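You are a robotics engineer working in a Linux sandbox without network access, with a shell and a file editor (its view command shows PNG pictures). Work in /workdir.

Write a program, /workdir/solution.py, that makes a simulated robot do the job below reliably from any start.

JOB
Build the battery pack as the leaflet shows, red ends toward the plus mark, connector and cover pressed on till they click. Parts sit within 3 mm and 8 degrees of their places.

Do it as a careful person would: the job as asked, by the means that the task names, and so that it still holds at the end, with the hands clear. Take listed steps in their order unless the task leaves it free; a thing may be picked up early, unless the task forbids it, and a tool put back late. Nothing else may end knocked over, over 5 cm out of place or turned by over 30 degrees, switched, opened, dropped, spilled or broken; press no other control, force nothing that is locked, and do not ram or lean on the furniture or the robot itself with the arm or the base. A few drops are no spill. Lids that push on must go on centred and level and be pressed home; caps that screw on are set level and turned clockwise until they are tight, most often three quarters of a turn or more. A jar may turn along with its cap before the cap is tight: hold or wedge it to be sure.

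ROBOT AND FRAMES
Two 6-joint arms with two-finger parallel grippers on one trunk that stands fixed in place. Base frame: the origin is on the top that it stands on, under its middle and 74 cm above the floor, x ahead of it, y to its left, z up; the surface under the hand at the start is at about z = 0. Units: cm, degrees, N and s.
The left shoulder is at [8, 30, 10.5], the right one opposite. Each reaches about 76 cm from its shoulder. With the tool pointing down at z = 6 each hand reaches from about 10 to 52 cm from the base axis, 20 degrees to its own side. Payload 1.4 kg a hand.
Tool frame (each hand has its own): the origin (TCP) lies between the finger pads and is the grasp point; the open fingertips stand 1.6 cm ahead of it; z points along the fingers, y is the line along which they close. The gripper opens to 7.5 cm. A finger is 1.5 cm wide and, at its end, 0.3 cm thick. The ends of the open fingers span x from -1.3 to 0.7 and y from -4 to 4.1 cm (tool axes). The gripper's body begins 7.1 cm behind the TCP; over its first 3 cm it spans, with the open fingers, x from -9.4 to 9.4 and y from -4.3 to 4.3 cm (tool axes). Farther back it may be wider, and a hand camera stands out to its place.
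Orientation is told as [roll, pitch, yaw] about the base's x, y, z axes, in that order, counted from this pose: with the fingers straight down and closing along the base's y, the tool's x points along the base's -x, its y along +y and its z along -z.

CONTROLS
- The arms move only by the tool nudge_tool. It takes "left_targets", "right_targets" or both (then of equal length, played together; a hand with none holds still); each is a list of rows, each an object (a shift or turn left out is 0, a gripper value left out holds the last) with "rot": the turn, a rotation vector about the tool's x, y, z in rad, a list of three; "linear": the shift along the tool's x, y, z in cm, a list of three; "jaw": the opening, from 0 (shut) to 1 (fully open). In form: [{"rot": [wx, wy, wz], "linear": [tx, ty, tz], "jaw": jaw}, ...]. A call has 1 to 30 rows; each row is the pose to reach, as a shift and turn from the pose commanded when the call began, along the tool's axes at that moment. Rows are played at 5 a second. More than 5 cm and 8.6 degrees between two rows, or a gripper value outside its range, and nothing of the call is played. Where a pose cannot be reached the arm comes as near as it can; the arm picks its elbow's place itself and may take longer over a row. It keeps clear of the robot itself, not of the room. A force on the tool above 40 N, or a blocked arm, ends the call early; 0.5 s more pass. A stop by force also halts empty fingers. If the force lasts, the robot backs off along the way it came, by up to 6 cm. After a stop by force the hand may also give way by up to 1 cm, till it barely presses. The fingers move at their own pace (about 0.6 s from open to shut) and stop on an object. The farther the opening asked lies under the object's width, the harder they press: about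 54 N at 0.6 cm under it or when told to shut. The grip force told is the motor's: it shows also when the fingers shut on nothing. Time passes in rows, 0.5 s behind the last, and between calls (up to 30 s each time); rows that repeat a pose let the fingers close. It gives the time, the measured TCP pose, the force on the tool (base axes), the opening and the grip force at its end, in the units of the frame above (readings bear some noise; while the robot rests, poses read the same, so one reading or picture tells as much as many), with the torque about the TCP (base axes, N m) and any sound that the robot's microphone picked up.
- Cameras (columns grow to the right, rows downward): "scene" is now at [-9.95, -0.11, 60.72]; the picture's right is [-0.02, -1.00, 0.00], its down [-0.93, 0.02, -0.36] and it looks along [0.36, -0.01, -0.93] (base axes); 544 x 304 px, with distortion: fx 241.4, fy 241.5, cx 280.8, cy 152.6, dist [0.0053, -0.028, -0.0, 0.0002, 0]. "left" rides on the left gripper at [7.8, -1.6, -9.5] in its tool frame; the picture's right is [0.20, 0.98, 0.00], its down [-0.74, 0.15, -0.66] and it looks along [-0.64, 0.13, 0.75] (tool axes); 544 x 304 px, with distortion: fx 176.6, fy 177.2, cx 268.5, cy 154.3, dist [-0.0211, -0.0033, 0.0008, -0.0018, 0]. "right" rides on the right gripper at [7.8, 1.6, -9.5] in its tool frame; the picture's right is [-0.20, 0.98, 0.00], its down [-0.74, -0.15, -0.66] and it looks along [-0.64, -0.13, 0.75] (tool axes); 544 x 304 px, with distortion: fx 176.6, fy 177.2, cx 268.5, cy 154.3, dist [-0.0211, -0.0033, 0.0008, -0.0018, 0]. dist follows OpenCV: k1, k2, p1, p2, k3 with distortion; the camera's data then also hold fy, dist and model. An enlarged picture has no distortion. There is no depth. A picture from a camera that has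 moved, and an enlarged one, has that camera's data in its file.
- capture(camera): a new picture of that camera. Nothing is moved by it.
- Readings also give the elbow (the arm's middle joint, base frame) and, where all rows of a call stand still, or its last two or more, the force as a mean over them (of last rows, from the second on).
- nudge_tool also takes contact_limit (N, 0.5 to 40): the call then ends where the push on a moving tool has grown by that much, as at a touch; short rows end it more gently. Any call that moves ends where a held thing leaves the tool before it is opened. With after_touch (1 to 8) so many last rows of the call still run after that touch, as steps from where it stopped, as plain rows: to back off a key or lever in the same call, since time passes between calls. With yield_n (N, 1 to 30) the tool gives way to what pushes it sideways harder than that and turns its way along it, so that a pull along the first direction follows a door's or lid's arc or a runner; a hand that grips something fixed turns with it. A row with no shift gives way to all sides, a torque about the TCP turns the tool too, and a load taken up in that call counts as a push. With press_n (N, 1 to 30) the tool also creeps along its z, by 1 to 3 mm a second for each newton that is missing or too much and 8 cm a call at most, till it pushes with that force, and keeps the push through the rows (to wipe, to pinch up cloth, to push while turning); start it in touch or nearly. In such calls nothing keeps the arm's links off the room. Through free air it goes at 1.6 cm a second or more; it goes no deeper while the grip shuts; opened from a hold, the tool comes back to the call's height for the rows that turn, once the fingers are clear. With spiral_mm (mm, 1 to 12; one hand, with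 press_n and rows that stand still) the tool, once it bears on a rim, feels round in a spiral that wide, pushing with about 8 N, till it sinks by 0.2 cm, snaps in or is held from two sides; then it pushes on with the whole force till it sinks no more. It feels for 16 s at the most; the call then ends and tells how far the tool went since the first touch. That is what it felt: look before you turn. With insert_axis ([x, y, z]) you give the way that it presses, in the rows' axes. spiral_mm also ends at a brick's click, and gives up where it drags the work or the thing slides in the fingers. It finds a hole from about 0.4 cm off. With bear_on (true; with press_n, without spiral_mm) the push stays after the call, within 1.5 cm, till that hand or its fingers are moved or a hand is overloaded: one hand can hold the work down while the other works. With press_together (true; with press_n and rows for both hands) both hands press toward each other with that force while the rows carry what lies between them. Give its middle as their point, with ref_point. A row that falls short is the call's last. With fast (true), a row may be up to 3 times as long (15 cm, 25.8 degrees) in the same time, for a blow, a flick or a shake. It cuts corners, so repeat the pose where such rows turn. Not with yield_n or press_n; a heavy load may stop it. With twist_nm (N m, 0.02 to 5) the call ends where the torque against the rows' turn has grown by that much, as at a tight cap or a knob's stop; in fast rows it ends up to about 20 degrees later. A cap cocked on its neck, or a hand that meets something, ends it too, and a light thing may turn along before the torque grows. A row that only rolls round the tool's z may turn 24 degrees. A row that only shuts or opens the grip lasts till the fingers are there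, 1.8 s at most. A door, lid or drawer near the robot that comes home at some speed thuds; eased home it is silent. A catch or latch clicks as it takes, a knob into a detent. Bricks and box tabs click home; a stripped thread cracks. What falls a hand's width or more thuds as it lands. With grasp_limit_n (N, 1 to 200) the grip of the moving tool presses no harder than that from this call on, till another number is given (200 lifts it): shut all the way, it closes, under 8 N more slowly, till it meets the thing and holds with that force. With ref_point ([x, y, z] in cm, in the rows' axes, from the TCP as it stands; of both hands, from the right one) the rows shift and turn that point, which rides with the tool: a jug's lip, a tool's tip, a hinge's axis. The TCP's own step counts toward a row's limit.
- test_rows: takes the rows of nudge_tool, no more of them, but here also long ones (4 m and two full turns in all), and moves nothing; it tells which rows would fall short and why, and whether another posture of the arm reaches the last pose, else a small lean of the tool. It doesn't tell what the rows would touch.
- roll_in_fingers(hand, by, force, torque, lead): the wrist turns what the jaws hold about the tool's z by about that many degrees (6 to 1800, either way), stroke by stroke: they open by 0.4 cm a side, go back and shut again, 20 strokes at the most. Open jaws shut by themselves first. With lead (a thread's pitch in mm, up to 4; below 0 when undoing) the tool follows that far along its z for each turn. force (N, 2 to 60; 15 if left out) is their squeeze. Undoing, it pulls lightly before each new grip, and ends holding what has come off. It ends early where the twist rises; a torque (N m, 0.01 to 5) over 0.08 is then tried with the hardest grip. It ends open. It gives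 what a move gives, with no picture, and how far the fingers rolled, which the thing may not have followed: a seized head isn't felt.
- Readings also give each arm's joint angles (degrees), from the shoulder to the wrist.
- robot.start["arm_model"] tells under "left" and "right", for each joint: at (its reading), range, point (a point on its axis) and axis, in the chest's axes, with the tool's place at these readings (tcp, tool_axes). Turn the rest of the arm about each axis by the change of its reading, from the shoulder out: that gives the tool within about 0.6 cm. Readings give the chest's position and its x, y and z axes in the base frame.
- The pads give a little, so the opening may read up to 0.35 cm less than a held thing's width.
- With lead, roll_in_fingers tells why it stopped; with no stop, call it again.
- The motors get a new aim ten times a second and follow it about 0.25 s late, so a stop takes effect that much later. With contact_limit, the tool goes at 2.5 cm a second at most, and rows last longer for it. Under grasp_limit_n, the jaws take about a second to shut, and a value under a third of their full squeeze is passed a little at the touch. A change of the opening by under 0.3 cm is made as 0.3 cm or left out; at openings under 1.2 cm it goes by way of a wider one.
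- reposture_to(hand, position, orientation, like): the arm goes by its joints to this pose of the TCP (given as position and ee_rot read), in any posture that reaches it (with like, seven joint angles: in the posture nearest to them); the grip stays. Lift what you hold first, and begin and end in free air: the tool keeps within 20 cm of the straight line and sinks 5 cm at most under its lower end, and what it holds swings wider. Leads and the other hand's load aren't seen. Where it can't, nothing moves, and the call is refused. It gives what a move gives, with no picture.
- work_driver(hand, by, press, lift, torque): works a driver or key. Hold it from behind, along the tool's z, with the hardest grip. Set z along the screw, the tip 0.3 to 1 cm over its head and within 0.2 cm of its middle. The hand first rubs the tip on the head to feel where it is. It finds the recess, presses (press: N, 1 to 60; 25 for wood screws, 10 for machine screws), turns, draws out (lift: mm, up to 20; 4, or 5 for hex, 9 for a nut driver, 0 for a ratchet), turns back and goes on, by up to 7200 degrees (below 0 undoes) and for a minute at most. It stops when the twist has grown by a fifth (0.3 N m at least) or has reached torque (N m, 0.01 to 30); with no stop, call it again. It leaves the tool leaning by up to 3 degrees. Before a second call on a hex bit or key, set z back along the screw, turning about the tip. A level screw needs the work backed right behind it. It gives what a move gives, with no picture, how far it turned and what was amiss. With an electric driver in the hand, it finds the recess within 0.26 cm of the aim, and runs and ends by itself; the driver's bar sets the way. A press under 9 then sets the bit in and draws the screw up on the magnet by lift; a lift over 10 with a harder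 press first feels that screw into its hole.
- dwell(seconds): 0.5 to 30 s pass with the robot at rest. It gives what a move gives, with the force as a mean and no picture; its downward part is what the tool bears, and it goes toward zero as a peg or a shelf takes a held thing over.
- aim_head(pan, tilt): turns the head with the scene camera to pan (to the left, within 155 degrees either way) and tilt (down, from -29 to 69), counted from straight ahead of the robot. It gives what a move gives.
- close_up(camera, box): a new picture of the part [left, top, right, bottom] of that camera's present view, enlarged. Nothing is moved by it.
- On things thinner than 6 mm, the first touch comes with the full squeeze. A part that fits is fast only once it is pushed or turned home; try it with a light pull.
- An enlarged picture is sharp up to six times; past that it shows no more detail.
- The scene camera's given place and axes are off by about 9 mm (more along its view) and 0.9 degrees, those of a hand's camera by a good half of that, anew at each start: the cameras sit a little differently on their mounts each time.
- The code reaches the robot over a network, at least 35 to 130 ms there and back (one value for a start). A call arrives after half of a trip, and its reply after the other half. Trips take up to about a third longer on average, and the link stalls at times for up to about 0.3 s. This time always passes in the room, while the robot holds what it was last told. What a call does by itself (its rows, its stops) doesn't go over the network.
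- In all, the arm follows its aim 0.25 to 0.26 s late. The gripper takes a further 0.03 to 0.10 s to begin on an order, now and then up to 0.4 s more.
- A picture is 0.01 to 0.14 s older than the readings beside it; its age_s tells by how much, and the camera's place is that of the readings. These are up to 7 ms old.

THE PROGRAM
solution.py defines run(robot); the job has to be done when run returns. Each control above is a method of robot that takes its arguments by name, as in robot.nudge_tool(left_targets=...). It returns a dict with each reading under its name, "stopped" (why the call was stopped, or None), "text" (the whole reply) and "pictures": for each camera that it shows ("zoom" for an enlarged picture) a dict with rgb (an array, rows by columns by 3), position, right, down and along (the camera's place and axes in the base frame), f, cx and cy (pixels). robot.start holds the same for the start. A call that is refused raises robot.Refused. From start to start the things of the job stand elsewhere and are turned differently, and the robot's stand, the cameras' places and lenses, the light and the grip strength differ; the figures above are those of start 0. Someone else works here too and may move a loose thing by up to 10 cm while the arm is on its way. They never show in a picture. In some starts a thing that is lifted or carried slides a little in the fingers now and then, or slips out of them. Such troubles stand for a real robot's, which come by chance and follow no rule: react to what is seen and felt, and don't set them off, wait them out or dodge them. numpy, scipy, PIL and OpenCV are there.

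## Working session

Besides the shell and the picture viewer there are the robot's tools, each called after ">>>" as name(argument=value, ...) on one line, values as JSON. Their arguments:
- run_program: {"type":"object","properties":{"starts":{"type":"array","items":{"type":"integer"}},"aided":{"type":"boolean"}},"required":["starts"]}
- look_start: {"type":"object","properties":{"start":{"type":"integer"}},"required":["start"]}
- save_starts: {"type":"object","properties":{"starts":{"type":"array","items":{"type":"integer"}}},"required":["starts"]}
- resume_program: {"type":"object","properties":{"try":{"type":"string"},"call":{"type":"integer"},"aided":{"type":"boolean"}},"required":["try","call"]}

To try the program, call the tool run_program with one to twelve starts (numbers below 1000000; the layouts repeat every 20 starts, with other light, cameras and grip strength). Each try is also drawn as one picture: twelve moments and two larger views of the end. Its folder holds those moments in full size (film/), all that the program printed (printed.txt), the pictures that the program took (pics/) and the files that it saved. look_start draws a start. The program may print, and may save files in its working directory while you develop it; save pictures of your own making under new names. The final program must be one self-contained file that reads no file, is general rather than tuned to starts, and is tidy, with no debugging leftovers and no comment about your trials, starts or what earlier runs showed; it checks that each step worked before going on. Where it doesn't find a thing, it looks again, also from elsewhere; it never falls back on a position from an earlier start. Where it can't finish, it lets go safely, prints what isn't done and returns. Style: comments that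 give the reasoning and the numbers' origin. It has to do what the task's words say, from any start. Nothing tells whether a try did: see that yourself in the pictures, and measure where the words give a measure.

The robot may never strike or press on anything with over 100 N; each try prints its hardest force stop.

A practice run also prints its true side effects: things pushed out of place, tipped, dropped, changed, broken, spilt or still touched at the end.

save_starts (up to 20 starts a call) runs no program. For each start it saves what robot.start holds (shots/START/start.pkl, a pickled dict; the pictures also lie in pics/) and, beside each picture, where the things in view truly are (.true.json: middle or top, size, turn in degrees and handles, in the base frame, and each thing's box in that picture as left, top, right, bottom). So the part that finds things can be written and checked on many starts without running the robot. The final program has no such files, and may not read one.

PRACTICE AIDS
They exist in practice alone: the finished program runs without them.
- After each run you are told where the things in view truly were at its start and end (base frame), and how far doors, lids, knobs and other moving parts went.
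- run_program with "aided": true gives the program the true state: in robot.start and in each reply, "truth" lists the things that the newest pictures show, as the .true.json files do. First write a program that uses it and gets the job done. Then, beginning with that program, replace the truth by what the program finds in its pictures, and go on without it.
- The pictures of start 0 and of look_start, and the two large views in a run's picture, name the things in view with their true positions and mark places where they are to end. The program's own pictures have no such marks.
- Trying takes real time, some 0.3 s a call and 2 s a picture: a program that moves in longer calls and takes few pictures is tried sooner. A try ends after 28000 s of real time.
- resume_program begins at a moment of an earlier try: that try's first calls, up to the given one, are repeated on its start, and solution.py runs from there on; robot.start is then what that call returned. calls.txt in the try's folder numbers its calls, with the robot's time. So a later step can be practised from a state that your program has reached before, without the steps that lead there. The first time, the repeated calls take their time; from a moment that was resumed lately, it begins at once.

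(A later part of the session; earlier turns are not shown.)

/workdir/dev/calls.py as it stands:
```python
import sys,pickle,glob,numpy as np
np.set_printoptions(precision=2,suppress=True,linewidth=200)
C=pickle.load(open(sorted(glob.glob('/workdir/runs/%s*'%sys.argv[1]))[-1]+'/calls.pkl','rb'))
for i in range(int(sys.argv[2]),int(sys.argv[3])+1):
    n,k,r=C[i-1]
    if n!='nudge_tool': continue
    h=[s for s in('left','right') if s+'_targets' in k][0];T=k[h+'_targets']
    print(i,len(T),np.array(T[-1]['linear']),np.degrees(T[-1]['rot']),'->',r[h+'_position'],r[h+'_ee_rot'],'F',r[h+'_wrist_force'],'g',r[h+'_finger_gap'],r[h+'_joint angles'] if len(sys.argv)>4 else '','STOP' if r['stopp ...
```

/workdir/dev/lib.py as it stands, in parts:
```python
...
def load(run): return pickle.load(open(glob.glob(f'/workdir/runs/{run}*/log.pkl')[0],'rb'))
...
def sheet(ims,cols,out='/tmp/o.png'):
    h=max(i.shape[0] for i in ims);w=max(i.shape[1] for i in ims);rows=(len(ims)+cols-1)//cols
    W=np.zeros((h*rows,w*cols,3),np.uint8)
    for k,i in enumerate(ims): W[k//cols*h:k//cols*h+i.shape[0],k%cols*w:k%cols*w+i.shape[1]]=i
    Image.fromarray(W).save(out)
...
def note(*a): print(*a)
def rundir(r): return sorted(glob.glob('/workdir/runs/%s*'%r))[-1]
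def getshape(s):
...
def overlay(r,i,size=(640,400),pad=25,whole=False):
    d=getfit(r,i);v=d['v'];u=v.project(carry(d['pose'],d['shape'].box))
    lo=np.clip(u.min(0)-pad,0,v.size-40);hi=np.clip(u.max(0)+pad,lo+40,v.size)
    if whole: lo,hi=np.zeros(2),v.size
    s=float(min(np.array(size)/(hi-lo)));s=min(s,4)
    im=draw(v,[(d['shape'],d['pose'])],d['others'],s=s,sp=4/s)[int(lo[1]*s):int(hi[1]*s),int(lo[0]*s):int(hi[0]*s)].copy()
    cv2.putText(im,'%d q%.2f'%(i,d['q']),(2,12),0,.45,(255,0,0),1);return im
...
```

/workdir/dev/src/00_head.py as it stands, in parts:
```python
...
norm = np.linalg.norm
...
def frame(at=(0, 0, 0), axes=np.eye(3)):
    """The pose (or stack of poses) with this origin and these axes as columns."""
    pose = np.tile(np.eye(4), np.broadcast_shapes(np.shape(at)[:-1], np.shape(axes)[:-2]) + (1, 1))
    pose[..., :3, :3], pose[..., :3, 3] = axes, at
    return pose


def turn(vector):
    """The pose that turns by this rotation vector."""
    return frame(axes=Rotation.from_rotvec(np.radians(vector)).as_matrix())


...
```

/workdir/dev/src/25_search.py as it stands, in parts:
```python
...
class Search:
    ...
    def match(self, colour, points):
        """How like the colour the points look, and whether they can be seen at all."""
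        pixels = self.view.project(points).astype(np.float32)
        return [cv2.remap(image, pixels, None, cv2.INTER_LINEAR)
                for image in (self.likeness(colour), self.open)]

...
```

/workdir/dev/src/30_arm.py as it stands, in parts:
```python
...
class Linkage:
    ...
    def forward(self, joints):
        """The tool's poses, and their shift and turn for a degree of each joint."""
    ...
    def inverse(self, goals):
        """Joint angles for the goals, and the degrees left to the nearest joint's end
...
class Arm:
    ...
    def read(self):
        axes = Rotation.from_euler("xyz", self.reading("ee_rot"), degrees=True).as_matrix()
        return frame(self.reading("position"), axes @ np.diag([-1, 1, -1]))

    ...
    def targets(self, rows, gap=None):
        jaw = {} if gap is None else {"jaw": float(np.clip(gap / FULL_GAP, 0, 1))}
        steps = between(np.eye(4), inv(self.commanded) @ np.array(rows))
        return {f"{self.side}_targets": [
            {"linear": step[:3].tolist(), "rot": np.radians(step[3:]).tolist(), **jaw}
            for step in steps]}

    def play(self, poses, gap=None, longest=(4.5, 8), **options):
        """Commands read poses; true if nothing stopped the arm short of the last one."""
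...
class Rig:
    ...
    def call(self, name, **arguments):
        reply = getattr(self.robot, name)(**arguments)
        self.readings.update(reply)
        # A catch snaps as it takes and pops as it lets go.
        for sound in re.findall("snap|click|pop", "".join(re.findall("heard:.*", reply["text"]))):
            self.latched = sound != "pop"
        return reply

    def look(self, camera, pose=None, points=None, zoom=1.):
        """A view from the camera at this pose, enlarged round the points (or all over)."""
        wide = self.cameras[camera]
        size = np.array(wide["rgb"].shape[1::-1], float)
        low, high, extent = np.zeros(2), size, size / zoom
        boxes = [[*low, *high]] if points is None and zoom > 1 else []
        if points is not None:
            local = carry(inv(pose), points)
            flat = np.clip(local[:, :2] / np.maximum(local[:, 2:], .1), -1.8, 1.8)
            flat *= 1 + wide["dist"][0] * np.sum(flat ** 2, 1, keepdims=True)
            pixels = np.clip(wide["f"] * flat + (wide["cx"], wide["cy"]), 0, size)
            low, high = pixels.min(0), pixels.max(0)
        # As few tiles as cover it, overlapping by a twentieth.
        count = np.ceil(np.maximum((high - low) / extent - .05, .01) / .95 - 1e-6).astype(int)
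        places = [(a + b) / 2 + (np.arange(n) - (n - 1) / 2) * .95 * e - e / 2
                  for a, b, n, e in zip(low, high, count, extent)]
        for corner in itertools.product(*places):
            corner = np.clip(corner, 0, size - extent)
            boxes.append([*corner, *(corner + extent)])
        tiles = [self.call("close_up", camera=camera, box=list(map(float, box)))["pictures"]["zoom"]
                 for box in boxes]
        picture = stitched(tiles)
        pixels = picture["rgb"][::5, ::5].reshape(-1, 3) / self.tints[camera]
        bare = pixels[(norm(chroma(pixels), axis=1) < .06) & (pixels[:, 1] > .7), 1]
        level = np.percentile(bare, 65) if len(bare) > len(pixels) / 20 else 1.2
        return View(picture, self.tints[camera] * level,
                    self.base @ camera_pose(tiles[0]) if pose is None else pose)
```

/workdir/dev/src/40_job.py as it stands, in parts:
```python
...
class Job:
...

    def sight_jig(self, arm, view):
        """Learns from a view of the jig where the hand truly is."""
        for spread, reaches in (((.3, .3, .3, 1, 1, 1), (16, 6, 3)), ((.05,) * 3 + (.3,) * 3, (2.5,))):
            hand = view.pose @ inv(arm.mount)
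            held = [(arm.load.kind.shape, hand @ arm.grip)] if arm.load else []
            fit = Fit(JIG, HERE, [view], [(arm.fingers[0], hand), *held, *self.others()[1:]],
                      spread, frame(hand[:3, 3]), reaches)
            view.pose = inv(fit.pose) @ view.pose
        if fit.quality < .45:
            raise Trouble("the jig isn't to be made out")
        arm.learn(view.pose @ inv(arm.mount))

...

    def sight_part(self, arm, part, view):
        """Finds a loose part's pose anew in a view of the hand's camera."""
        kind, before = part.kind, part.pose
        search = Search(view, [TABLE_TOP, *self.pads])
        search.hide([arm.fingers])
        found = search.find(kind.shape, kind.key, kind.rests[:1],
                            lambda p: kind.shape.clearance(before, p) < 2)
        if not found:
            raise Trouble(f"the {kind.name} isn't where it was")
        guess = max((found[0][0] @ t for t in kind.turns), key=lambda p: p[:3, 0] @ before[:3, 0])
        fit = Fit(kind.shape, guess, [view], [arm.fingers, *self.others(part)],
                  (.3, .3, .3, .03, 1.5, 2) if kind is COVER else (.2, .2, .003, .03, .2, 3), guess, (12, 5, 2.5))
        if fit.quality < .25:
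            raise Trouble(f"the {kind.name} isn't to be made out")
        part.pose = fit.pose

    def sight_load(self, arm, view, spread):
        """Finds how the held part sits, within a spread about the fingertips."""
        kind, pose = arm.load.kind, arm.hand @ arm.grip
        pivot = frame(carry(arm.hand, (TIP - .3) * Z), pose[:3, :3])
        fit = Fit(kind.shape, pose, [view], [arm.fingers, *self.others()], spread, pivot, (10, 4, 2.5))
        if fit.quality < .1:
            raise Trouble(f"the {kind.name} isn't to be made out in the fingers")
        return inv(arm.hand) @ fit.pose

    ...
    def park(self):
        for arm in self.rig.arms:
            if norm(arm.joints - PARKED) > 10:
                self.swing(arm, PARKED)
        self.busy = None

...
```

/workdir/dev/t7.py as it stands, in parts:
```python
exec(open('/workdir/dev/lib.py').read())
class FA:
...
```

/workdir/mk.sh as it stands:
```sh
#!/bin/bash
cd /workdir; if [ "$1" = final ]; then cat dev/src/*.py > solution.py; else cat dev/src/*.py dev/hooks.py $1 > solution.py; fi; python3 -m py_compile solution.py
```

```bash
cd /workdir; python3 dev/tr.py 025
```

```text
== 025_start0
[38] HELD board off [ 0.34  0.44 -0.02  1.  ] (was [ 0.31  0.76 -0.72  0.  ])
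[69]    ! nudge_tool left hand out of reach, approached as far as the arm can: row 4 (row 4: the arm would meet the robot's body; short by 0.6 cm and 0.0 degrees)
[70] TROUBLE the fingers have met something on their way down
[113] HELD blue plate off [-0.43  0.86 -0.15  0.  ] (was [ 0.62 -0.41 -0.    0.  ])
[173] white contact plate [15.9, -6.5, 1.4] y-90 t0 -> [27.9, -3.5, 2.1] y-90 t0
[174] HELD white plate off [-0.6   0.6  -0.15  0.  ] (was [ 0.62 -0.46 -0.13  0.  ])
[260] battery cell [15.4, -2.8, 1.4] y92 t90 -> [29.0, -0.1, 2.1] y0 t90
[261] HELD cell off [ 0.41  0.42 -0.04  0.  ] (was [-0.66  0.64 -0.09  0.  ])
[268] protection board [30.9, -0.5, 3.0] y89 t3 -> [34.0, -0.5, 0.3] y90 t90
[284] battery cell [15.9, 4.1, 1.5] y90 t90 -> [29.0, -7.1, 2.1] y180 t90
[294] TROUBLE the jig isn't to be made out
[322] battery cell [15.9, 8.7, 1.5] y90 t90 -> [26.7, -0.1, 2.1] y0 t90
[323] HELD cell off [ 0.83  0.49 -0.01  0.  ] (was [-0.39  0.48 -0.07  0.  ])
[335]    ! nudge_tool left hand out of reach, approached as far as the arm can: row 21 (row 21: the arm would meet the robot's body; short by 0.6 cm and 3.0 degrees)
[345]    ! nudge_tool left hand out of reach, approached as far as the arm can: row 8 (row 8: the arm would meet the robot's body; short by 0.6 cm and 0.0 degrees)
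[355] battery cell [15.9, 13.3, 1.5] y90 t90 -> [28.9, 7.1, 2.1] y-180 t90
[356] HELD cell off [ 0.89  0.51 -0.29  0.  ] (was [-0.21  0.45 -0.18  0.  ])
[375] TROUBLE the jig isn't to be made out
[389] end t=427
== 025_start1
[137] white contact plate [25.9, -6.5, 1.4] y-90 t0 -> [38.0, -3.5, 2.1] y-91 t0
[186] HELD cell off [-0.53 -0.15  0.14 -1.  ] (was [-0.04 -0.18 -0.1   0.  ])
[214] battery cell [25.9, -0.5, 1.5] y90 t90 -> [38.9, -7.2, 2.1] y-180 t90
[258] battery cell [25.9, 4.1, 1.5] y90 t90 -> [36.7, -7.1, 2.1] y0 t90
[282] battery cell [25.9, 8.7, 1.5] y90 t90 -> [36.8, 7.2, 2.1] y0 t90
[292] TROUBLE the jig isn't to be made out
[306] end t=317
== 025_start4
[39] HELD board off [-0.13  1.44  0.1   1.  ] (was [-1.19  0.78  0.06  0.  ])
[68] HELD blue plate off [ 1.48 -0.15 -0.18  1.  ] (was [ 1.4  -0.04 -0.04  1.  ])
[130] white contact plate [25.9, -22.1, 1.4] y-90 t0 -> [26.0, -22.0, 5.5] y-90 t1
[131] white contact plate [25.9, -6.5, 1.4] y-90 t0 -> [40.0, -3.8, 5.7] y-89 t1
[132] HELD white plate off [-3.45  0.13  0.15  1.  ] (was [-3.51  0.03  0.03  1.  ])
[133] white contact plate [40.0, -3.8, 5.7] y-89 t1 -> [40.0, -3.7, 4.1] y-89 t1
[140] HELD white plate off [-3.4   0.03  0.02  0.  ] (was [-3.45  0.13  0.15  1.  ])
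[148] HELD white plate off [-3.71 -0.09 -0.06  1.  ] (was [-3.4   0.03  0.02  0.  ])
[156] HELD white plate off [-3.76 -0.09 -0.04  0.  ] (was [-3.71 -0.09 -0.06  1.  ])
[162] white contact plate [40.0, -3.7, 4.1] y-89 t1 -> [40.5, -3.5, 4.1] y-89 t1
[164] HELD white plate off [-3.98 -0.06  0.    1.  ] (was [-3.76 -0.09 -0.04  0.  ])
[172] HELD white plate off [-4.11 -0.07 -0.02  0.  ] (was [-3.98 -0.06  0.    1.  ])
[182] white contact plate [40.5, -3.5, 4.1] y-89 t1 -> [41.0, -3.5, 4.1] y-89 t6
[184] white contact plate [41.0, -3.5, 4.1] y-89 t6 -> [44.9, -7.2, 0.2] y78 t90
[227] HELD cell off [-0.24  1.32 -0.07  0.  ] (was [-1.41  0.11 -0.19  0.  ])
[253] battery cell [26.0, -2.7, 1.4] y91 t90 -> [36.8, -7.1, 2.1] y-180 t90
[254] HELD cell off [ 0.02  1.27 -0.14  1.  ] (was [ 1.68  0.02 -0.09  0.  ])
[285] battery cell [25.9, 8.7, 1.5] y90 t90 -> [39.0, 7.0, 2.1] y0 t90
[286] HELD cell off [0.19 1.26 0.07 0.  ] (was [ 1.52  0.08 -0.07  0.  ])
[309] battery cell [25.9, 4.1, 1.5] y90 t90 -> [36.7, 7.0, 2.1] y0 t90
[310] HELD cell off [-0.12  1.4  -0.28  0.  ] (was [ 1.5  -0.11  0.05  0.  ])
[337] battery cell [25.9, 13.3, 1.5] y90 t90 -> [36.9, -0.2, 2.1] y0 t90
[338] HELD cell off [ 0.01  1.18  0.34 -1.  ] (was [-1.5   0.22  0.06  0.  ])
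[372] battery cell [25.9, 17.9, 1.5] y90 t90 -> [39.1, -0.2, 2.1] y180 t90
[374] HELD cell off [-0.1   1.25  0.09 -1.  ] (was [-1.19  0.13 -0.44  0.  ])
[391] TROUBLE the jig isn't to be made out
[405] end t=438
== 025_start5
[41] HELD board off [ 1.32 -0.8   0.02  1.  ] (was [ 0.95 -0.68  0.23  2.  ])
[46] HELD board off [ 1.3  -0.76 -0.05  1.  ] (was [ 1.32 -0.8   0.02  1.  ])
[81] HELD blue plate off [0.72 1.43 0.16 1.  ] (was [-0.86 -1.3  -0.29  2.  ])
[84] HELD blue plate off [0.77 1.36 0.06 1.  ] (was [0.72 1.43 0.16 1.  ])
[109] HELD white plate off [-0.71 -1.38 -0.21  1.  ] (was [-0.69 -1.27 -0.22  0.  ])
[117] HELD white plate off [-0.74 -1.32 -0.12  0.  ] (was [-0.71 -1.38 -0.21  1.  ])
[140] white contact plate [25.9, -1.5, 1.4] y-90 t0 -> [38.1, 8.5, 2.5] y-90 t10
[141] HELD white plate off [ 1.25 -1.57  0.07  1.  ] (was [ 1.43 -1.44  0.17  1.  ])
[149] HELD white plate off [ 1.06 -1.44  0.16  0.  ] (was [ 1.25 -1.57  0.07  1.  ])
[157] HELD white plate off [ 1.11 -1.4   0.11  1.  ] (was [ 1.06 -1.44  0.16  0.  ])
[165] HELD white plate off [ 1.09 -1.37  0.02  1.  ] (was [ 1.11 -1.4   0.11  1.  ])
[173] HELD white plate off [ 1.1  -1.39  0.02  1.  ] (was [ 1.09 -1.37  0.02  1.  ])
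[181] HELD white plate off [ 1.11 -1.49  0.03  1.  ] (was [ 1.1  -1.39  0.02  1.  ])
[213] HELD red plate off [-0.73 -1.47  0.05  0.  ] (was [-0.69 -1.26  0.22  1.  ])
[235] HELD cell off [ 1.49 -0.61 -0.18  0.  ] (was [-0.68 -1.24 -0.1   0.  ])
[236] white contact plate [39.7, 1.9, 3.6] y-91 t54 -> [39.7, 1.4, 3.6] y-85 t52
[242] HELD cell off [ 1.59 -0.83 -0.2   1.  ] (was [ 1.49 -0.61 -0.18  0.  ])
[250] HELD cell off [ 1.64 -0.82 -0.05  0.  ] (was [ 1.59 -0.83 -0.2   1.  ])
[258] HELD cell off [ 1.58 -0.8  -0.14  1.  ] (was [ 1.64 -0.82 -0.05  0.  ])
[266] HELD cell off [ 1.59 -0.78 -0.09  0.  ] (was [ 1.58 -0.8  -0.14  1.  ])
[267] white contact plate [39.7, 1.4, 3.6] y-85 t52 -> [39.0, -0.7, 1.4] y-1 t90
[286] battery cell [25.9, 9.1, 1.5] y90 t90 -> [38.9, 4.9, 2.1] y0 t90
[287] HELD cell off [ 1.59 -0.75 -0.05 -1.  ] (was [-0.65 -1.31  0.05 -1.  ])
[290] HELD cell off [ 1.5  -0.81  0.   -1.  ] (was [ 1.59 -0.75 -0.05 -1.  ])
[317] battery cell [25.5, 4.5, 1.5] y90 t90 -> [36.7, 4.9, 2.1] y0 t90
[318] HELD cell off [ 1.23 -0.86  0.11 -1.  ] (was [ 0.96  1.52 -0.04  0.  ])
[326] HELD cell off [ 1.42 -0.71  0.1  -1.  ] (was [ 1.23 -0.86  0.11 -1.  ])
[329] HELD cell off [ 1.48 -0.79  0.08 -1.  ] (was [ 1.42 -0.71  0.1  -1.  ])
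[350] battery cell [25.9, 13.7, 1.5] y90 t90 -> [36.8, -2.2, 2.1] y-180 t90
[351] HELD cell off [ 1.5  -0.8  -0.22  0.  ] (was [-0.66 -1.33  0.07  0.  ])
[359] HELD cell off [ 1.52 -0.76 -0.16  0.  ] (was [ 1.5  -0.8  -0.22  0.  ])
[362] HELD cell off [ 1.56 -0.78 -0.09  0.  ] (was [ 1.52 -0.76 -0.16  0.  ])
[381] battery cell [25.9, 18.3, 1.5] y90 t90 -> [39.0, -2.1, 2.5] y0 t90
[382] HELD cell off [ 1.41 -0.86  0.02  1.  ] (was [ 0.43  1.3  -0.18  0.  ])
[390] HELD cell off [ 1.28 -0.79 -0.15  1.  ] (was [ 1.41 -0.86  0.02  1.  ])
[396] HELD cell off [ 1.33 -0.8  -0.23  1.  ] (was [ 1.28 -0.79 -0.15  1.  ])
[416] battery cell [25.9, 22.9, 1.5] y90 t90 -> [39.0, 12.2, 2.1] y-180 t90
[417] HELD cell off [ 1.19 -0.72  0.03  0.  ] (was [ 0.36  1.4  -0.04  0.  ])
[423] HELD cell off [ 1.48 -0.89 -0.12  0.  ] (was [ 1.19 -0.72  0.03  0.  ])
[427] HELD cell off [ 1.41 -0.84 -0.08  0.  ] (was [ 1.48 -0.89 -0.12  0.  ])
[449] HELD connector off [0.65 1.37 0.16 2.  ] (was [0.69 1.19 0.16 1.  ])
[452] HELD connector off [0.74 1.44 0.04 1.  ] (was [0.65 1.37 0.16 2.  ])
[452] TROUBLE the jig isn't to be made out
[453] end t=474
raise RuntimeError("holding")
RuntimeError: holding
== 025_start7
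[43] HELD board off [-0.32 -0.34  0.08  0.  ] (was [ 0.24 -0.95  0.15  0.  ])
[120] white contact plate [25.9, -16.5, 1.4] y-90 t0 -> [37.9, -13.5, 2.1] y-91 t0
[171] HELD cell off [-0.68 -0.57 -0.01 -1.  ] (was [ 0.45 -0.43 -0.07  0.  ])
[194] battery cell [25.9, -10.5, 1.5] y90 t90 -> [38.9, -10.0, 2.1] y-180 t90
[195] HELD cell off [-0.66 -0.59  0.12  0.  ] (was [ 0.39 -0.39 -0.    0.  ])
[224] battery cell [25.9, -5.9, 1.5] y90 t90 -> [36.8, -10.0, 2.1] y180 t90
[263] battery cell [25.9, -1.3, 1.5] y90 t90 -> [38.9, -17.1, 2.1] y0 t90
[293] battery cell [25.9, 3.3, 1.5] y90 t90 -> [36.8, -17.2, 2.1] y0 t90
[294] HELD cell off [-0.65 -0.62 -0.05 -1.  ] (was [ 0.49 -0.34 -0.14  0.  ])
[313] TROUBLE the jig isn't to be made out
[327] end t=325
== 025_start9
[21] TROUBLE a pose is out of reach
[61] HELD board off [ 1.97 -0.96 -0.1   1.  ] (was [1.52 1.76 0.2  0.  ])
[67] HELD board off [ 2.25 -0.97 -0.19  0.  ] (was [ 1.97 -0.96 -0.1   1.  ])
[88] HELD blue plate off [ 1.04  1.76 -0.35  1.  ] (was [0.96 1.93 0.08 2.  ])
[91] HELD blue plate off [ 1.02  1.95 -0.08  0.  ] (was [ 1.04  1.76 -0.35  1.  ])
[93] HELD blue plate off [ 1.    1.97 -0.02  1.  ] (was [ 1.02  1.95 -0.08  0.  ])
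[113] HELD white plate off [0.89 1.98 0.17 1.  ] (was [0.89 2.18 0.07 2.  ])
[116] HELD white plate off [ 0.91  2.01 -0.03  1.  ] (was [0.89 1.98 0.17 1.  ])
[147] white contact plate [25.9, -6.5, 1.4] y-90 t0 -> [38.0, -3.6, 2.1] y-90 t0
[148] HELD white plate off [0.93 1.78 0.04 1.  ] (was [ 0.79  2.02 -0.29  2.  ])
[154] HELD white plate off [ 1.03  2.11 -0.1   1.  ] (was [0.93 1.78 0.04 1.  ])
[174] HELD red plate off [0.9  2.2  0.15 0.  ] (was [0.86 2.   0.04 1.  ])
[182] HELD red plate off [ 1.07  1.84 -0.01  0.  ] (was [0.9  2.2  0.15 0.  ])
[190] HELD red plate off [0.89 1.95 0.06 0.  ] (was [ 1.07  1.84 -0.01  0.  ])
[196] HELD red plate off [0.92 2.08 0.02 0.  ] (was [0.89 1.95 0.06 0.  ])
[218] HELD cell off [-2.33  0.88 -0.05  0.  ] (was [-1.09 -1.81 -0.13  0.  ])
[222] HELD cell off [-2.12  0.93 -0.08 -1.  ] (was [-2.33  0.88 -0.05  0.  ])
[241] battery cell [26.1, -2.3, 1.4] y95 t90 -> [36.8, -7.2, 2.1] y-180 t90
[242] HELD cell off [-2.07  0.91  0.03  0.  ] (was [0.95 1.86 0.08 0.  ])
[244] HELD cell off [-2.05  0.99 -0.05  0.  ] (was [-2.07  0.91  0.03  0.  ])
[264] battery cell [25.9, 8.7, 1.5] y90 t90 -> [36.9, 7.0, 2.1] y0 t90
[265] HELD cell off [-2.16  1.08 -0.05  0.  ] (was [0.89 1.99 0.02 0.  ])
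[268] HELD cell off [-2.01  0.92  0.06  0.  ] (was [-2.16  1.08 -0.05  0.  ])
[274] HELD cell off [-1.87  0.86 -0.01  0.  ] (was [-2.01  0.92  0.06  0.  ])
[277] HELD cell off [-1.93  0.97  0.01  0.  ] (was [-1.87  0.86 -0.01  0.  ])
[296] battery cell [25.9, 4.1, 1.5] y90 t90 -> [36.8, -0.1, 2.1] y0 t90
[297] HELD cell off [-2.02  0.96 -0.03  0.  ] (was [0.93 1.81 0.17 0.  ])
[305] HELD cell off [-1.9   1.   -0.09  0.  ] (was [-2.02  0.96 -0.03  0.  ])
[323] battery cell [25.9, 17.9, 1.5] y90 t90 -> [39.1, -0.1, 2.1] y0 t90
[324] HELD cell off [-2.12  0.74  0.15  0.  ] (was [-1.2  -1.77  0.05  0.  ])
[330] HELD cell off [-2.12  0.75 -0.09  0.  ] (was [-2.12  0.74  0.15  0.  ])
[353] battery cell [25.9, 13.3, 1.5] y90 t90 -> [39.1, 7.1, 2.1] y-180 t90
[354] HELD cell off [-2.27  0.91  0.07 -2.  ] (was [-1.02 -1.9  -0.33  0.  ])
[360] HELD cell off [-2.05  1.05 -0.07 -1.  ] (was [-2.27  0.91  0.07 -2.  ])
[379] HELD connector off [-1.01 -2.09  0.11  1.  ] (was [-2.03 -1.33  0.05  0.  ])
[383] HELD connector off [-0.96 -2.04 -0.08  0.  ] (was [-1.01 -2.09  0.11  1.  ])
[408] TROUBLE the connector hasn't clicked
[422] end t=460
```

```bash
cd /workdir && cat > dev/tr.py <<'E'
"per-part table of an aided run: estimate against truth. tr.py run [start] [all]"
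import sys,pickle,glob,re,numpy as np
np.set_printoptions(precision=2,suppress=True,linewidth=200,floatmode='fixed',sign=' ')
CASE={0:(28.6,0),1:(38.6,0),2:(38.6,5),3:(38.6,0),4:(38.6,0),5:(38.6,5),6:(38.6,5),7:(38.6,-10),8:(38.6,-10),9:(38.6,0),10:(33.6,-5),11:(33.6,0),12:(33.6,0),13:(38.6,5),14:(33.6,-5),15:(38.6,0),16:(38.6,0),17:(38.6,0),18:(38.6,10),19:(33.6,-5)}
def f(v): return ' '.join('%+.1f'%x for x in v)
def mine(r): return [t for t in r.get('truth',[]) if re.search('^battery|contact plate|protection',t['name'])]
def table(d,every):
    C=pickle.load(open(d+'/calls.pkl','rb'));c=CASE[int(d.split('start')[1])%20];J=np.array([c[0]-.3,c[1],0])
    L=open(d+'/notes.txt').read().split('\n');plans=[i for i,l in enumerate(L) if '] plan ' in l]+[len(L)]
    num=lambda l:int(re.match(r'\[(\d+)',l)[1])
    first={}
    for _,_,r in C[:16]:
        for t in mine(r): first[(t['name'],round(t['centre'][1]))]=t
    for a,b in zip(plans,plans[1:]):
        T='\n'.join(L[a:b]);n0=num(L[a]);n1=num(L[b]) if b<len(L) else len(C)
        m=re.search(r'plan (\w)\w+ ([a-z ]+) \[([^\]]*)\].*seat \[([^\]]*)',L[a]);name=m[2];seat=np.array(m[4].split(),float);src=np.array(m[3].split(),float)
        odd=[re.sub(r'.*(TROUBLE|heard:|stopped|Error)',r'\1',l)[:70] for l in L[a:b] if re.search('TROUBLE|heard: (?!snap)|stopped in row(?!.*it sank)|Error',l)]
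        if '] pick' not in T:
            if odd: print(n0,odd)
            continue
        key=name.split()[0];errs=[];t0=None
        def near(r,p):
            c=[t for t in mine(r) if key in t['name'].split()[-1 if 'plate' not in name else 0]]
            return min(c,key=lambda t:np.linalg.norm(t['centre']-J-p)) if c else None
        for i in range(n0,n1):
            n,k,r=C[i]
            if n=='close_up' and r.get('est'):
                P=r['est'][0][1]@r['est'][0][2];t=near(r,P[:3,3])
                if t: errs.append(np.r_[(t['centre']-J-P[:3,3])@P[:3,:3],(t['tilt']+45)%90-45])
            if n=='close_up' and t0 is None: t0=near(r,src)
        last=[r for n,k,r in C[n0:n1] if n=='close_up'];t=last and near(last[-1],seat)
        end=t['centre']-J-seat if t else np.full(3,9.);tilt=(t['tilt']+45)%90-45 if t else 0
        q=lambda w:re.findall(w+r' [a-z ]+ q(\d\.\d+)',T)
        left=re.findall(r'left \[ *\S+ +\S+ +(\S+)',T);snd=re.findall(r'sound (\S+)$',T,re.M);se=re.findall(r'seated [a-z ]+\[([^\]]*)',T)
        moved=t0 and np.linalg.norm((t0['centre']-J-src)[:2])
        bad=abs(end).max()>.26 or abs(tilt)>5 or odd or (errs and abs(errs[-1][:3]).max()>.27) or (moved or 0)>1.2
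        if bad or every: print('%3d %s %-7s mv%.1f q%s snd%s held[%s]>[%s] qj%s x%d left%s end[%s]t%d seen z%s %s'%(n0,m[1],name[:7],moved or 0,','.join(q('sight_part')[:1]+q('sight_load')[:1]),','.join(snd),f(errs[0]) if errs else '',f(errs[-1]) if errs else '',min(q('sight_jig'),default=''),T.count(' miss '),','.join(left[1:]),f(end),tilt,se[0].split()[2] if se else '',odd or ''))
for d in sorted(glob.glob('/workdir/runs/%s*'%sys.argv[1])):
    if len(sys.argv)>2 and sys.argv[2] not in('all',d.split('start')[1]): continue
    print('==',d.split('/')[-1],re.findall('end t=\d+',open(d+'/notes.txt').read()));table(d,'all' in sys.argv)
E
python3 dev/tr.py 025 2>&1 | grep -v Warn
```

```text
  print('==',d.split('/')[-1],re.findall('end t=\d+',open(d+'/notes.txt').read()));table(d,'all' in sys.argv)
== 025_start0 ['end t=427']
 24 l board   mv0.2 q0.55,0.63 snd0.73 held[-0.1 +0.2 -0.7 +0.0]>[+0.2 -0.0 -0.1 +1.0] qj0.66 x4 left1.05,0.61 end[+0.2 -0.5 +0.9]t0 seen z-0.41 
 63 l blue pl mv0.3 q0.82 snd1.39 held[]>[] qj x0 left end[-12.0 -27.5 -0.7]t0 seen z ['TROUBLE the fingers have met something on their way down']
160 r white p mv0.4 q0.71,0.78 snd0.14 held[+0.1 +0.1 -0.1 +0.0]>[-0.1 -0.0 -0.1 +0.0] qj0.76 x3 left0.78,0.64 end[+0.8 +0.1 +0.4]t12 seen z0.37 
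271 r cell    mv0.1 q0.59,0.73 snd0.18 held[-0.1 -0.1 -0.1 +0.0]>[+0.0 -0.0 +0.1 +0.0] qj0.47 x2 left0.34 end[-0.1 -0.1 +0.0]t0 seen z ["TROUBLE the jig isn't to be made out"]
334 l cell    mv0.2 q0.69,0.58 snd0.27 held[+0.3 -0.1 -0.2 +0.0]>[+0.1 +0.1 -0.2 +0.0] qj0.43 x3 left0.58 end[-0.0 -0.1 +0.0]t0 seen z ["TROUBLE the jig isn't to be made out"]
== 025_start1 ['end t=317']
268 l cell    mv0.1 q0.55,0.41 snd0.07 held[-0.2 -0.0 +0.0 +0.0]>[+0.0 +0.1 -0.0 +1.0] qj0.43 x2 left0.36 end[-0.0 -0.1 +0.0]t0 seen z ["TROUBLE the jig isn't to be made out"]
== 025_start4 ['end t=438']
 25 r board   mv0.1 q0.64,0.59 snd0.04 held[-0.1 -0.1 +0.1 +0.0]>[-0.1 -0.0 -0.1 +0.0] qj0.79 x3 left0.54,0.39 end[-0.0 +0.2 +0.5]t4 seen z0.54 
117 r white p mv0.2 q0.34,0.33 snd0.08 held[-2.1 +0.1 +0.0 +1.0]>[-2.7 -0.0 -0.0 +0.0] qj0.66 x6 left2.06,1.87 end[+0.1 +7.0 +0.0]t0 seen z-1.4 
358 r cell    mv0.1 q0.67,0.67 snd0.53 held[+0.2 +0.2 -0.4 +0.0]>[+0.1 -0.0 -0.1 +0.0] qj0.51 x4 left0.28 end[+0.1 +0.0 +0.0]t0 seen z ["TROUBLE the jig isn't to be made out"]
== 025_start5 ['end t=474']
 90 l white p mv0.3 q0.63,0.59 snd0.33 held[+0.1 +0.1 -0.2 +0.0]>[-0.0 +0.1 -0.1 +0.0] qj0.63 x2 left0.84,0.82 end[+0.2 -0.0 +0.4]t10 seen z0.31 
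125 r white p mv0.2 q0.39,0.27 snd-0.16 held[+2.2 -0.0 +0.2 +1.0]>[+1.9 -0.1 +0.0 +1.0] qj0.65 x6 left1.94,1.64 end[+1.8 +0.4 +1.5]t-36 seen z-1.67 
335 l cell    mv0.1 q0.64,0.59 snd0.03 held[+0.1 +0.1 +0.1 +0.0]>[+0.2 -0.0 -0.1 +0.0] qj0.52 x3 left0.56 end[-0.0 +0.0 +0.4]t0 seen z0.24 
433 r connect mv0.1 q0.97,0.83 snd-0.15 held[-0.1 -0.2 +0.2 +1.0]>[-0.0 +0.0 +0.0 +1.0] qj0.47 x1 left end[-0.0 -0.1 +0.9]t1 seen z ["TROUBLE the jig isn't to be made out", 'Error("holding")', 'Error: holding']
== 025_start7 ['end t=325']
107 r white p mv0.2 q0.61,0.55 snd0.15 held[-0.0 -0.1 -0.2 +1.0]>[+0.0 -0.1 -0.0 +1.0] qj0.67 x2 left0.78,0.69 end[+0.2 +0.0 +0.4]t10 seen z0.22 
305 ["TROUBLE the jig isn't to be made out"]
== 025_start9 ['end t=460']
13 ['TROUBLE a pose is out of reach']
 47 r board   mv0.3 q0.58,0.53 snd-0.07 held[+0.0 +0.1 +0.2 +0.0]>[+0.2 -0.0 -0.2 +0.0] qj0.82 x2 left0.94,0.6 end[-0.1 +0.3 +0.5]t4 seen z0.38 
366 r connect mv0.2 q0.86,0.75 snd-0.04 held[-0.2 -0.1 +0.0 +0.0]>[+0.0 -0.0 -0.1 +0.0] qj0.53 x2 left0.58,0.55 end[+0.2 +0.0 +0.3]t8 seen z0.22 ["TROUBLE the connector hasn't clicked"]
```

```bash
cd /workdir && sed -i 's/re.findall(.end t=\\d+./re.findall(r"end t=\\d+"/' dev/tr.py && sed -i "s#sorted(glob.glob('/workdir/runs/%s\*'%sys.argv\[1\]))\[-1\]#sorted(glob.glob('/workdir/runs/%s*'%sys.argv[1]))[0]#" dev/calls.py && python3 dev/calls.py 025_start0 64 71 j; python3 dev/calls.py 025_start0 335 347 j;  python3 dev/calls.py 025_start0 26 36 j | tail -3; grep -h "first touch" runs/025_start[04579]/notes.txt | cut -c1-190
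```

```text
64 19 [-10.91 -11.06   4.31] [15.86 20.43 87.75] -> [15.07, -14.16, 7.76] [2.4, 8.5, 178.7] F [0.1, 2.8, -0.8] g 1.78 [87.0, 36.6, 0.0, 68.8, 71.5, 98.2, -94.7] 
66 7 [-0.24  4.34  0.09] [-0.21 -0.24  1.01] -> [14.92, -18.3, 7.81] [2.4, 8.5, 177.5] F [0.5, 1.7, -0.7] g 1.78 [87.4, 48.9, 0.0, 47.7, 80.2, 98.2, -95.5] 
67 5 [-0.43 -0.02  2.97] [-0.  0. -0.] -> [14.76, -18.59, 5.06] [2.4, 8.5, 177.3] F [0.1, 0.5, 0.7] g 1.78 [87.6, 49.1, 0.0, 53.5, 74.1, 98.2, -95.5] 
68 2 [-0.12 -0.06  0.21] [ 0.24 -0.05  0.08] -> [14.67, -18.58, 4.78] [2.2, 8.5, 177.4] F [0.7, -1.2, 1.1] g 1.78 [87.7, 49.4, 0.0, 53.7, 73.9, 98.2, -95.3] 
69 8 [-0.43 -0.09  2.89] [-0.  0. -0.] -> [14.63, -18.55, 3.91] [2.2, 8.5, 177.3] F [0.2, -0.4, 0.8] g 1.78 [87.8, 49.4, 0.0, 55.8, 71.9, 98.2, -95.3] 
71 3 [ 0.43  0.11 -2.89] [ 0. -0. -0.] -> [14.64, -18.49, 6.76] [2.1, 8.5, 177.3] F [0.1, -0.6, 1.0] g 1.78 [87.7, 49.6, 0.0, 48.8, 78.6, 98.2, -95.3] 
335 23 [14.42 -9.96 -0.52] [-7.09  6.73 90.22] -> [15.84, 19.91, 8.37] [2.9, 8.0, -174.0] F [-0.4, 0.1, 0.3] g 3.07 [72.6, -41.0, 0.0, 142.2, 74.4, 97.3, -101.9] 
337 16 [0.13 4.34 0.12] [-0.19 -0.71  0.62] -> [16.38, 15.62, 8.26] [2.5, 7.1, -175.0] F [0.4, -1.2, -0.7] g 3.07 [74.6, -29.2, 0.0, 137.4, 68.0, 96.5, -100.8] 
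338 5 [-0.35 -0.01  2.51] [-0.  0. -0.] -> [16.32, 15.59, 5.76] [2.7, 7.2, -175.1] F [-0.2, 0.7, 0.3] g 3.07 [74.8, -28.5, 0.0, 142.8, 61.8, 96.5, -100.7] 
339 3 [-0.71 -0.58  0.49] [0.53 0.55 0.7 ] -> [15.62, 16.02, 5.17] [1.9, 7.6, -175.8] F [1.2, 0.5, -0.6] g 3.07 [77.6, -29.1, 0.0, 144.6, 61.6, 97.3, -98.5] 
340 2 [-0.  0.  0.] [ 0. -0.  0.] -> [15.62, 16.03, 5.16] [1.9, 7.6, -175.8] F [1.4, -0.4, 0.5] g 3.07 [77.6, -29.1, 0.0, 144.6, 61.6, 97.3, -98.5] 
341 2 [-0.  0.  0.] [ 0. -0.  0.] -> [15.62, 16.03, 5.16] [1.8, 7.6, -175.8] F [0.7, -0.2, 1.2] g 3.07 [77.6, -29.1, 0.0, 144.6, 61.6, 97.3, -98.5] 
342 2 [-0.  0.  0.] [ 0. -0.  0.] -> [15.62, 16.03, 5.16] [1.8, 7.6, -175.8] F [1.3, -0.5, 0.8] g 3.07 [77.6, -29.1, 0.0, 144.6, 61.6, 97.3, -98.5] 
343 2 [-0.  0.  0.] [ 0. -0.  0.] -> [15.62, 16.03, 5.16] [1.8, 7.6, -175.8] F [1.3, -0.9, 0.9] g 3.07 [77.6, -29.1, 0.0, 144.6, 61.6, 97.3, -98.5] 
344 2 [-0.  0.  0.] [ 0. -0.  0.] -> [15.62, 16.03, 5.16] [1.8, 7.6, -175.8] F [1.3, 0.7, 0.0] g 3.07 [77.6, -29.1, 0.0, 144.6, 61.6, 97.3, -98.5] 
345 9 [-0.53 -0.06  3.39] [ 0. -0.  0.] -> [15.56, 16.15, 2.68] [1.7, 7.6, -175.7] F [-0.5, 1.3, 0.6] g 3.07 [77.9, -27.2, 0.0, 149.5, 55.0, 97.3, -98.2] 
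347 3 [-0.01 -0.39 -0.7 ] [-0.9   0.56  6.98] -> [15.46, 16.42, 3.48] [2.0, 8.4, 177.3] F [-1.9, -2.0, 1.0] g 3.07 [77.8, -32.1, 0.0, 150.1, 57.9, 97.6, -105.3] 
33 2 [-0.21 -0.11 -0.29] [ 0.1  -0.25 -0.  ] -> [-0.58, -19.44, 4.13] [1.3, -17.4, -104.0] F [0.6, 0.0, -0.1] g 1.81 [97.9, 48.0, 0.0, 55.3, 59.3, 89.5, -5.8] 
34 2 [0. 0. 0.] [ 0.  0. -0.] -> [-0.59, -19.44, 4.14] [1.1, -17.4, -104.0] F [-0.7, -0.8, 0.1] g 0.38 [97.9, 48.0, 0.0, 55.3, 59.2, 89.3, -5.8] 
36 4 [-1.26  0.07 -3.89] [-0.  0. -0.] -> [-0.6, -19.45, 8.65] [1.2, -18.1, -104.0] F [2.7, 8.0, -3.0] g 0.38 [97.9, 48.7, 0.0, 43.7, 69.5, 89.3, -5.9] 
[58]    ! nudge_tool the left tool went since the first touch: [-0.04, -0.07, -0.1]
[189]    ! nudge_tool the right tool went since the first touch: [0.0, -0.04, -0.26]
[48]    ! nudge_tool the right tool went since the first touch: [0.02, 0.0, -0.04]
[182]    ! nudge_tool the right tool went since the first touch: [0.1, -0.01, -0.11]
[120]    ! nudge_tool the left tool went since the first touch: [0.1, -0.01, -0.01]
[191]    ! nudge_tool the right tool went since the first touch: [0.19, 0.05, -0.18]
[129]    ! nudge_tool the right tool went since the first touch: [0.03, -0.07, -0.1]
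[70]    ! nudge_tool the right tool went since the first touch: [-0.01, -0.01, -0.34]
[386]    ! nudge_tool the right tool went since the first touch: [0.07, -0.04, 0.01]
```

```bash
cd /workdir && grep -A1 "^\[117\] pick" runs/025_start4/notes.txt | cut -c1-150; grep -A1 "^\[125\] pick" runs/025_start5/notes.txt | cut -c1-150;  grep -B3 "TROUBLE the jig" runs/025_start[017]/notes.txt | grep sight_jig | cut -c1-150; grep -B8 "^\[21\] TROUBLE" runs/025_start9/notes.txt | cut -c1-170
```

```text
[117] pick right white plate t=161
[120]    fit66 sight_part white plate q0.34 n111 [ 0.05 -0.01  0.   -0.01  0.04  0.97  0.04]
[125] pick right white plate t=171
[128]    fit58 sight_part white plate q0.39 n114 [-0.14  0.04  0.    0.02 -0.21 -0.08  0.04]
runs/025_start0/notes.txt-[294]    fit142 sight_jig jig q0.47 n887 [-0.17  0.11 -0.05 -0.11 -0.55  0.28  0.01]
runs/025_start0/notes.txt-[375]    fit172 sight_jig jig q0.43 n814 [-0.    0.01 -0.    0.15 -0.14 -0.26  0.01]
runs/025_start1/notes.txt-[292]    fit161 sight_jig jig q0.43 n1048 [-0.02  0.05  0.03  0.02 -0.24 -0.1  -0.  ]
runs/025_start7/notes.txt-[313]    fit159 sight_jig jig q0.19 n252 [-0.32 -0.04  0.12 -0.57 -0.8  -0.   -0.01]
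[13] plan right board [ -6.87 -35.25   0.9 ] grasp [0.52 0.   1.8 ] [-0.14  0.   -0.99] seat [2.4 0.  2.1]
[13] meet_jig right t=27
[15]    gap 7.0 -> 7.0 0.0
[16]    fit1 calibrate fingers q0.77 n163 [ 0.05  0.27 -0.01  0.54 -0.01  0.16  0.02]
[17]    gap 1.5 -> 1.5 0.1
[18]    fit2 calibrate fingers q0.56 n185 [-0.03 -0.01 -0.05 -0.01 -0.21 -0.39 -0.  ]
[21]    fit3 meet_jig jig q0.64 n988 [ 0.22 -0.41 -0.63 -4.36  0.59 -2.45  0.01]
[21]    fit4 sight_jig jig q0.70 n924 [ 0.02 -0.    0.08  0.01  0.24 -0.01  0.01]
[21] TROUBLE a pose is out of reach
```

```bash
cd /workdir && cat > dev/ov.py <<'E'
exec(open('/workdir/dev/lib.py').read())
"ov.py run:fit[w] ..."
a=[x.split(':') for x in sys.argv[1:]];n=len(a);cols=1 if n==1 else 2 if n<=4 else 3
sheet([overlay(r.replace('/','_start'),int(x.rstrip('w')),(1260//cols,min(700,720//((n+cols-1)//cols))),whole=x.endswith('w')) for r,x in a],cols)
E
python3 dev/ov.py 025/4:66w 025/5:58w 025/0:172w 025/7:159w
```

```text
(no output)
```

View /tmp/o.png

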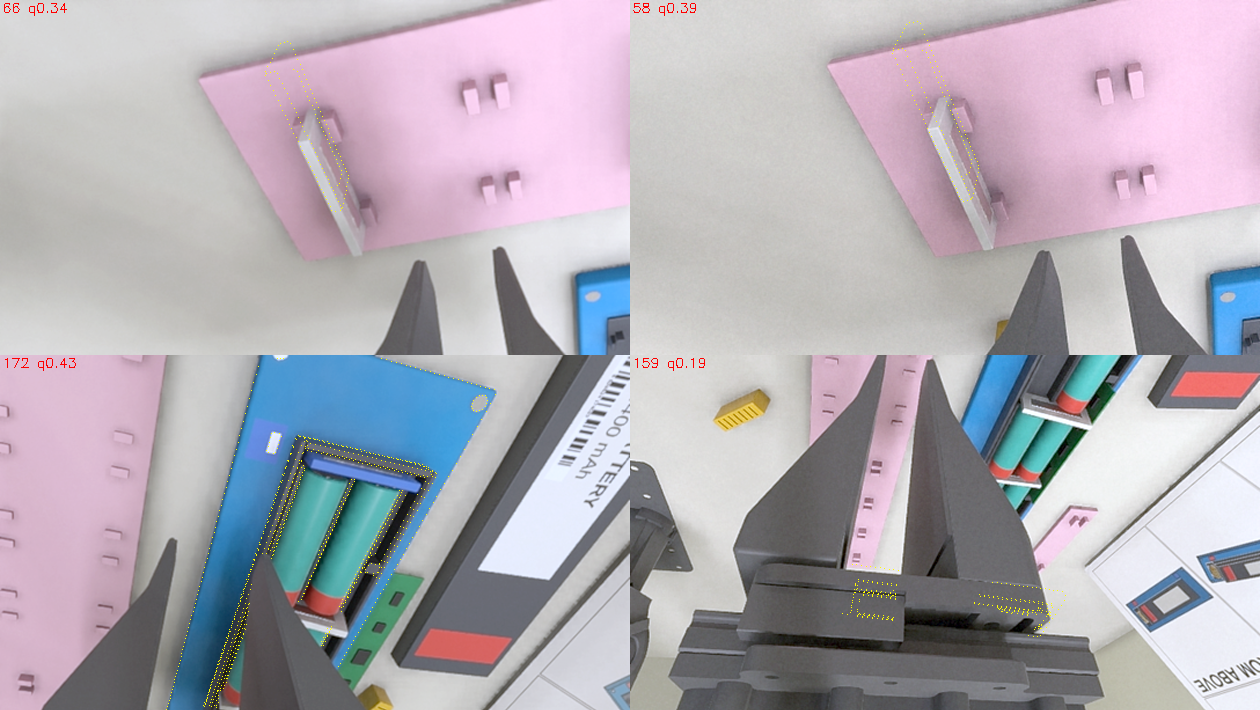

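```bash
cd /workdir && cat > /tmp/x.py <<'E'
def run(robot):
    job=Job(robot);job.park();arm=job.rig.arms[0];out=[]
    arm.play([frame((28,10,22))@turn(180*Y)],3.,longest=(4,8))
    for yaw in (0,90,180):
      for y in (22,15,8,0,-8,-15,-20):
        for x in (-4,2,8,12,16,20):
            P=lambda x,y,z,yaw=yaw: frame((x,y,z))@turn(yaw*Z)@turn(180*Y)
            if arm.linkage.inverse(np.array([P(x,y,24),P(x,y,2)]))[1].min()<0: out.append((yaw,x,y,'ik'));continue
            j1=arm.linkage.inverse(P(x,y,20)[None])[0][0]
            rows=list(arm.linkage.forward(np.linspace(arm.joints,j1,8)[1:])[0])+[P(x,y,z) for z in (16,12,8,6,4,2)]
            t=job.rig.call('test_rows',**arm.targets(rows))['text']
            out.append((yaw,x,y,t))
    pickle.dump(out,open('probe.pkl','wb'))
E
./mk.sh /tmp/x.py
```

```text
(no output)
```

>>> resume_program(try="runs/025_start0", call=0, aided=true)

```text
refused: call: 1 to 389 in that try
```

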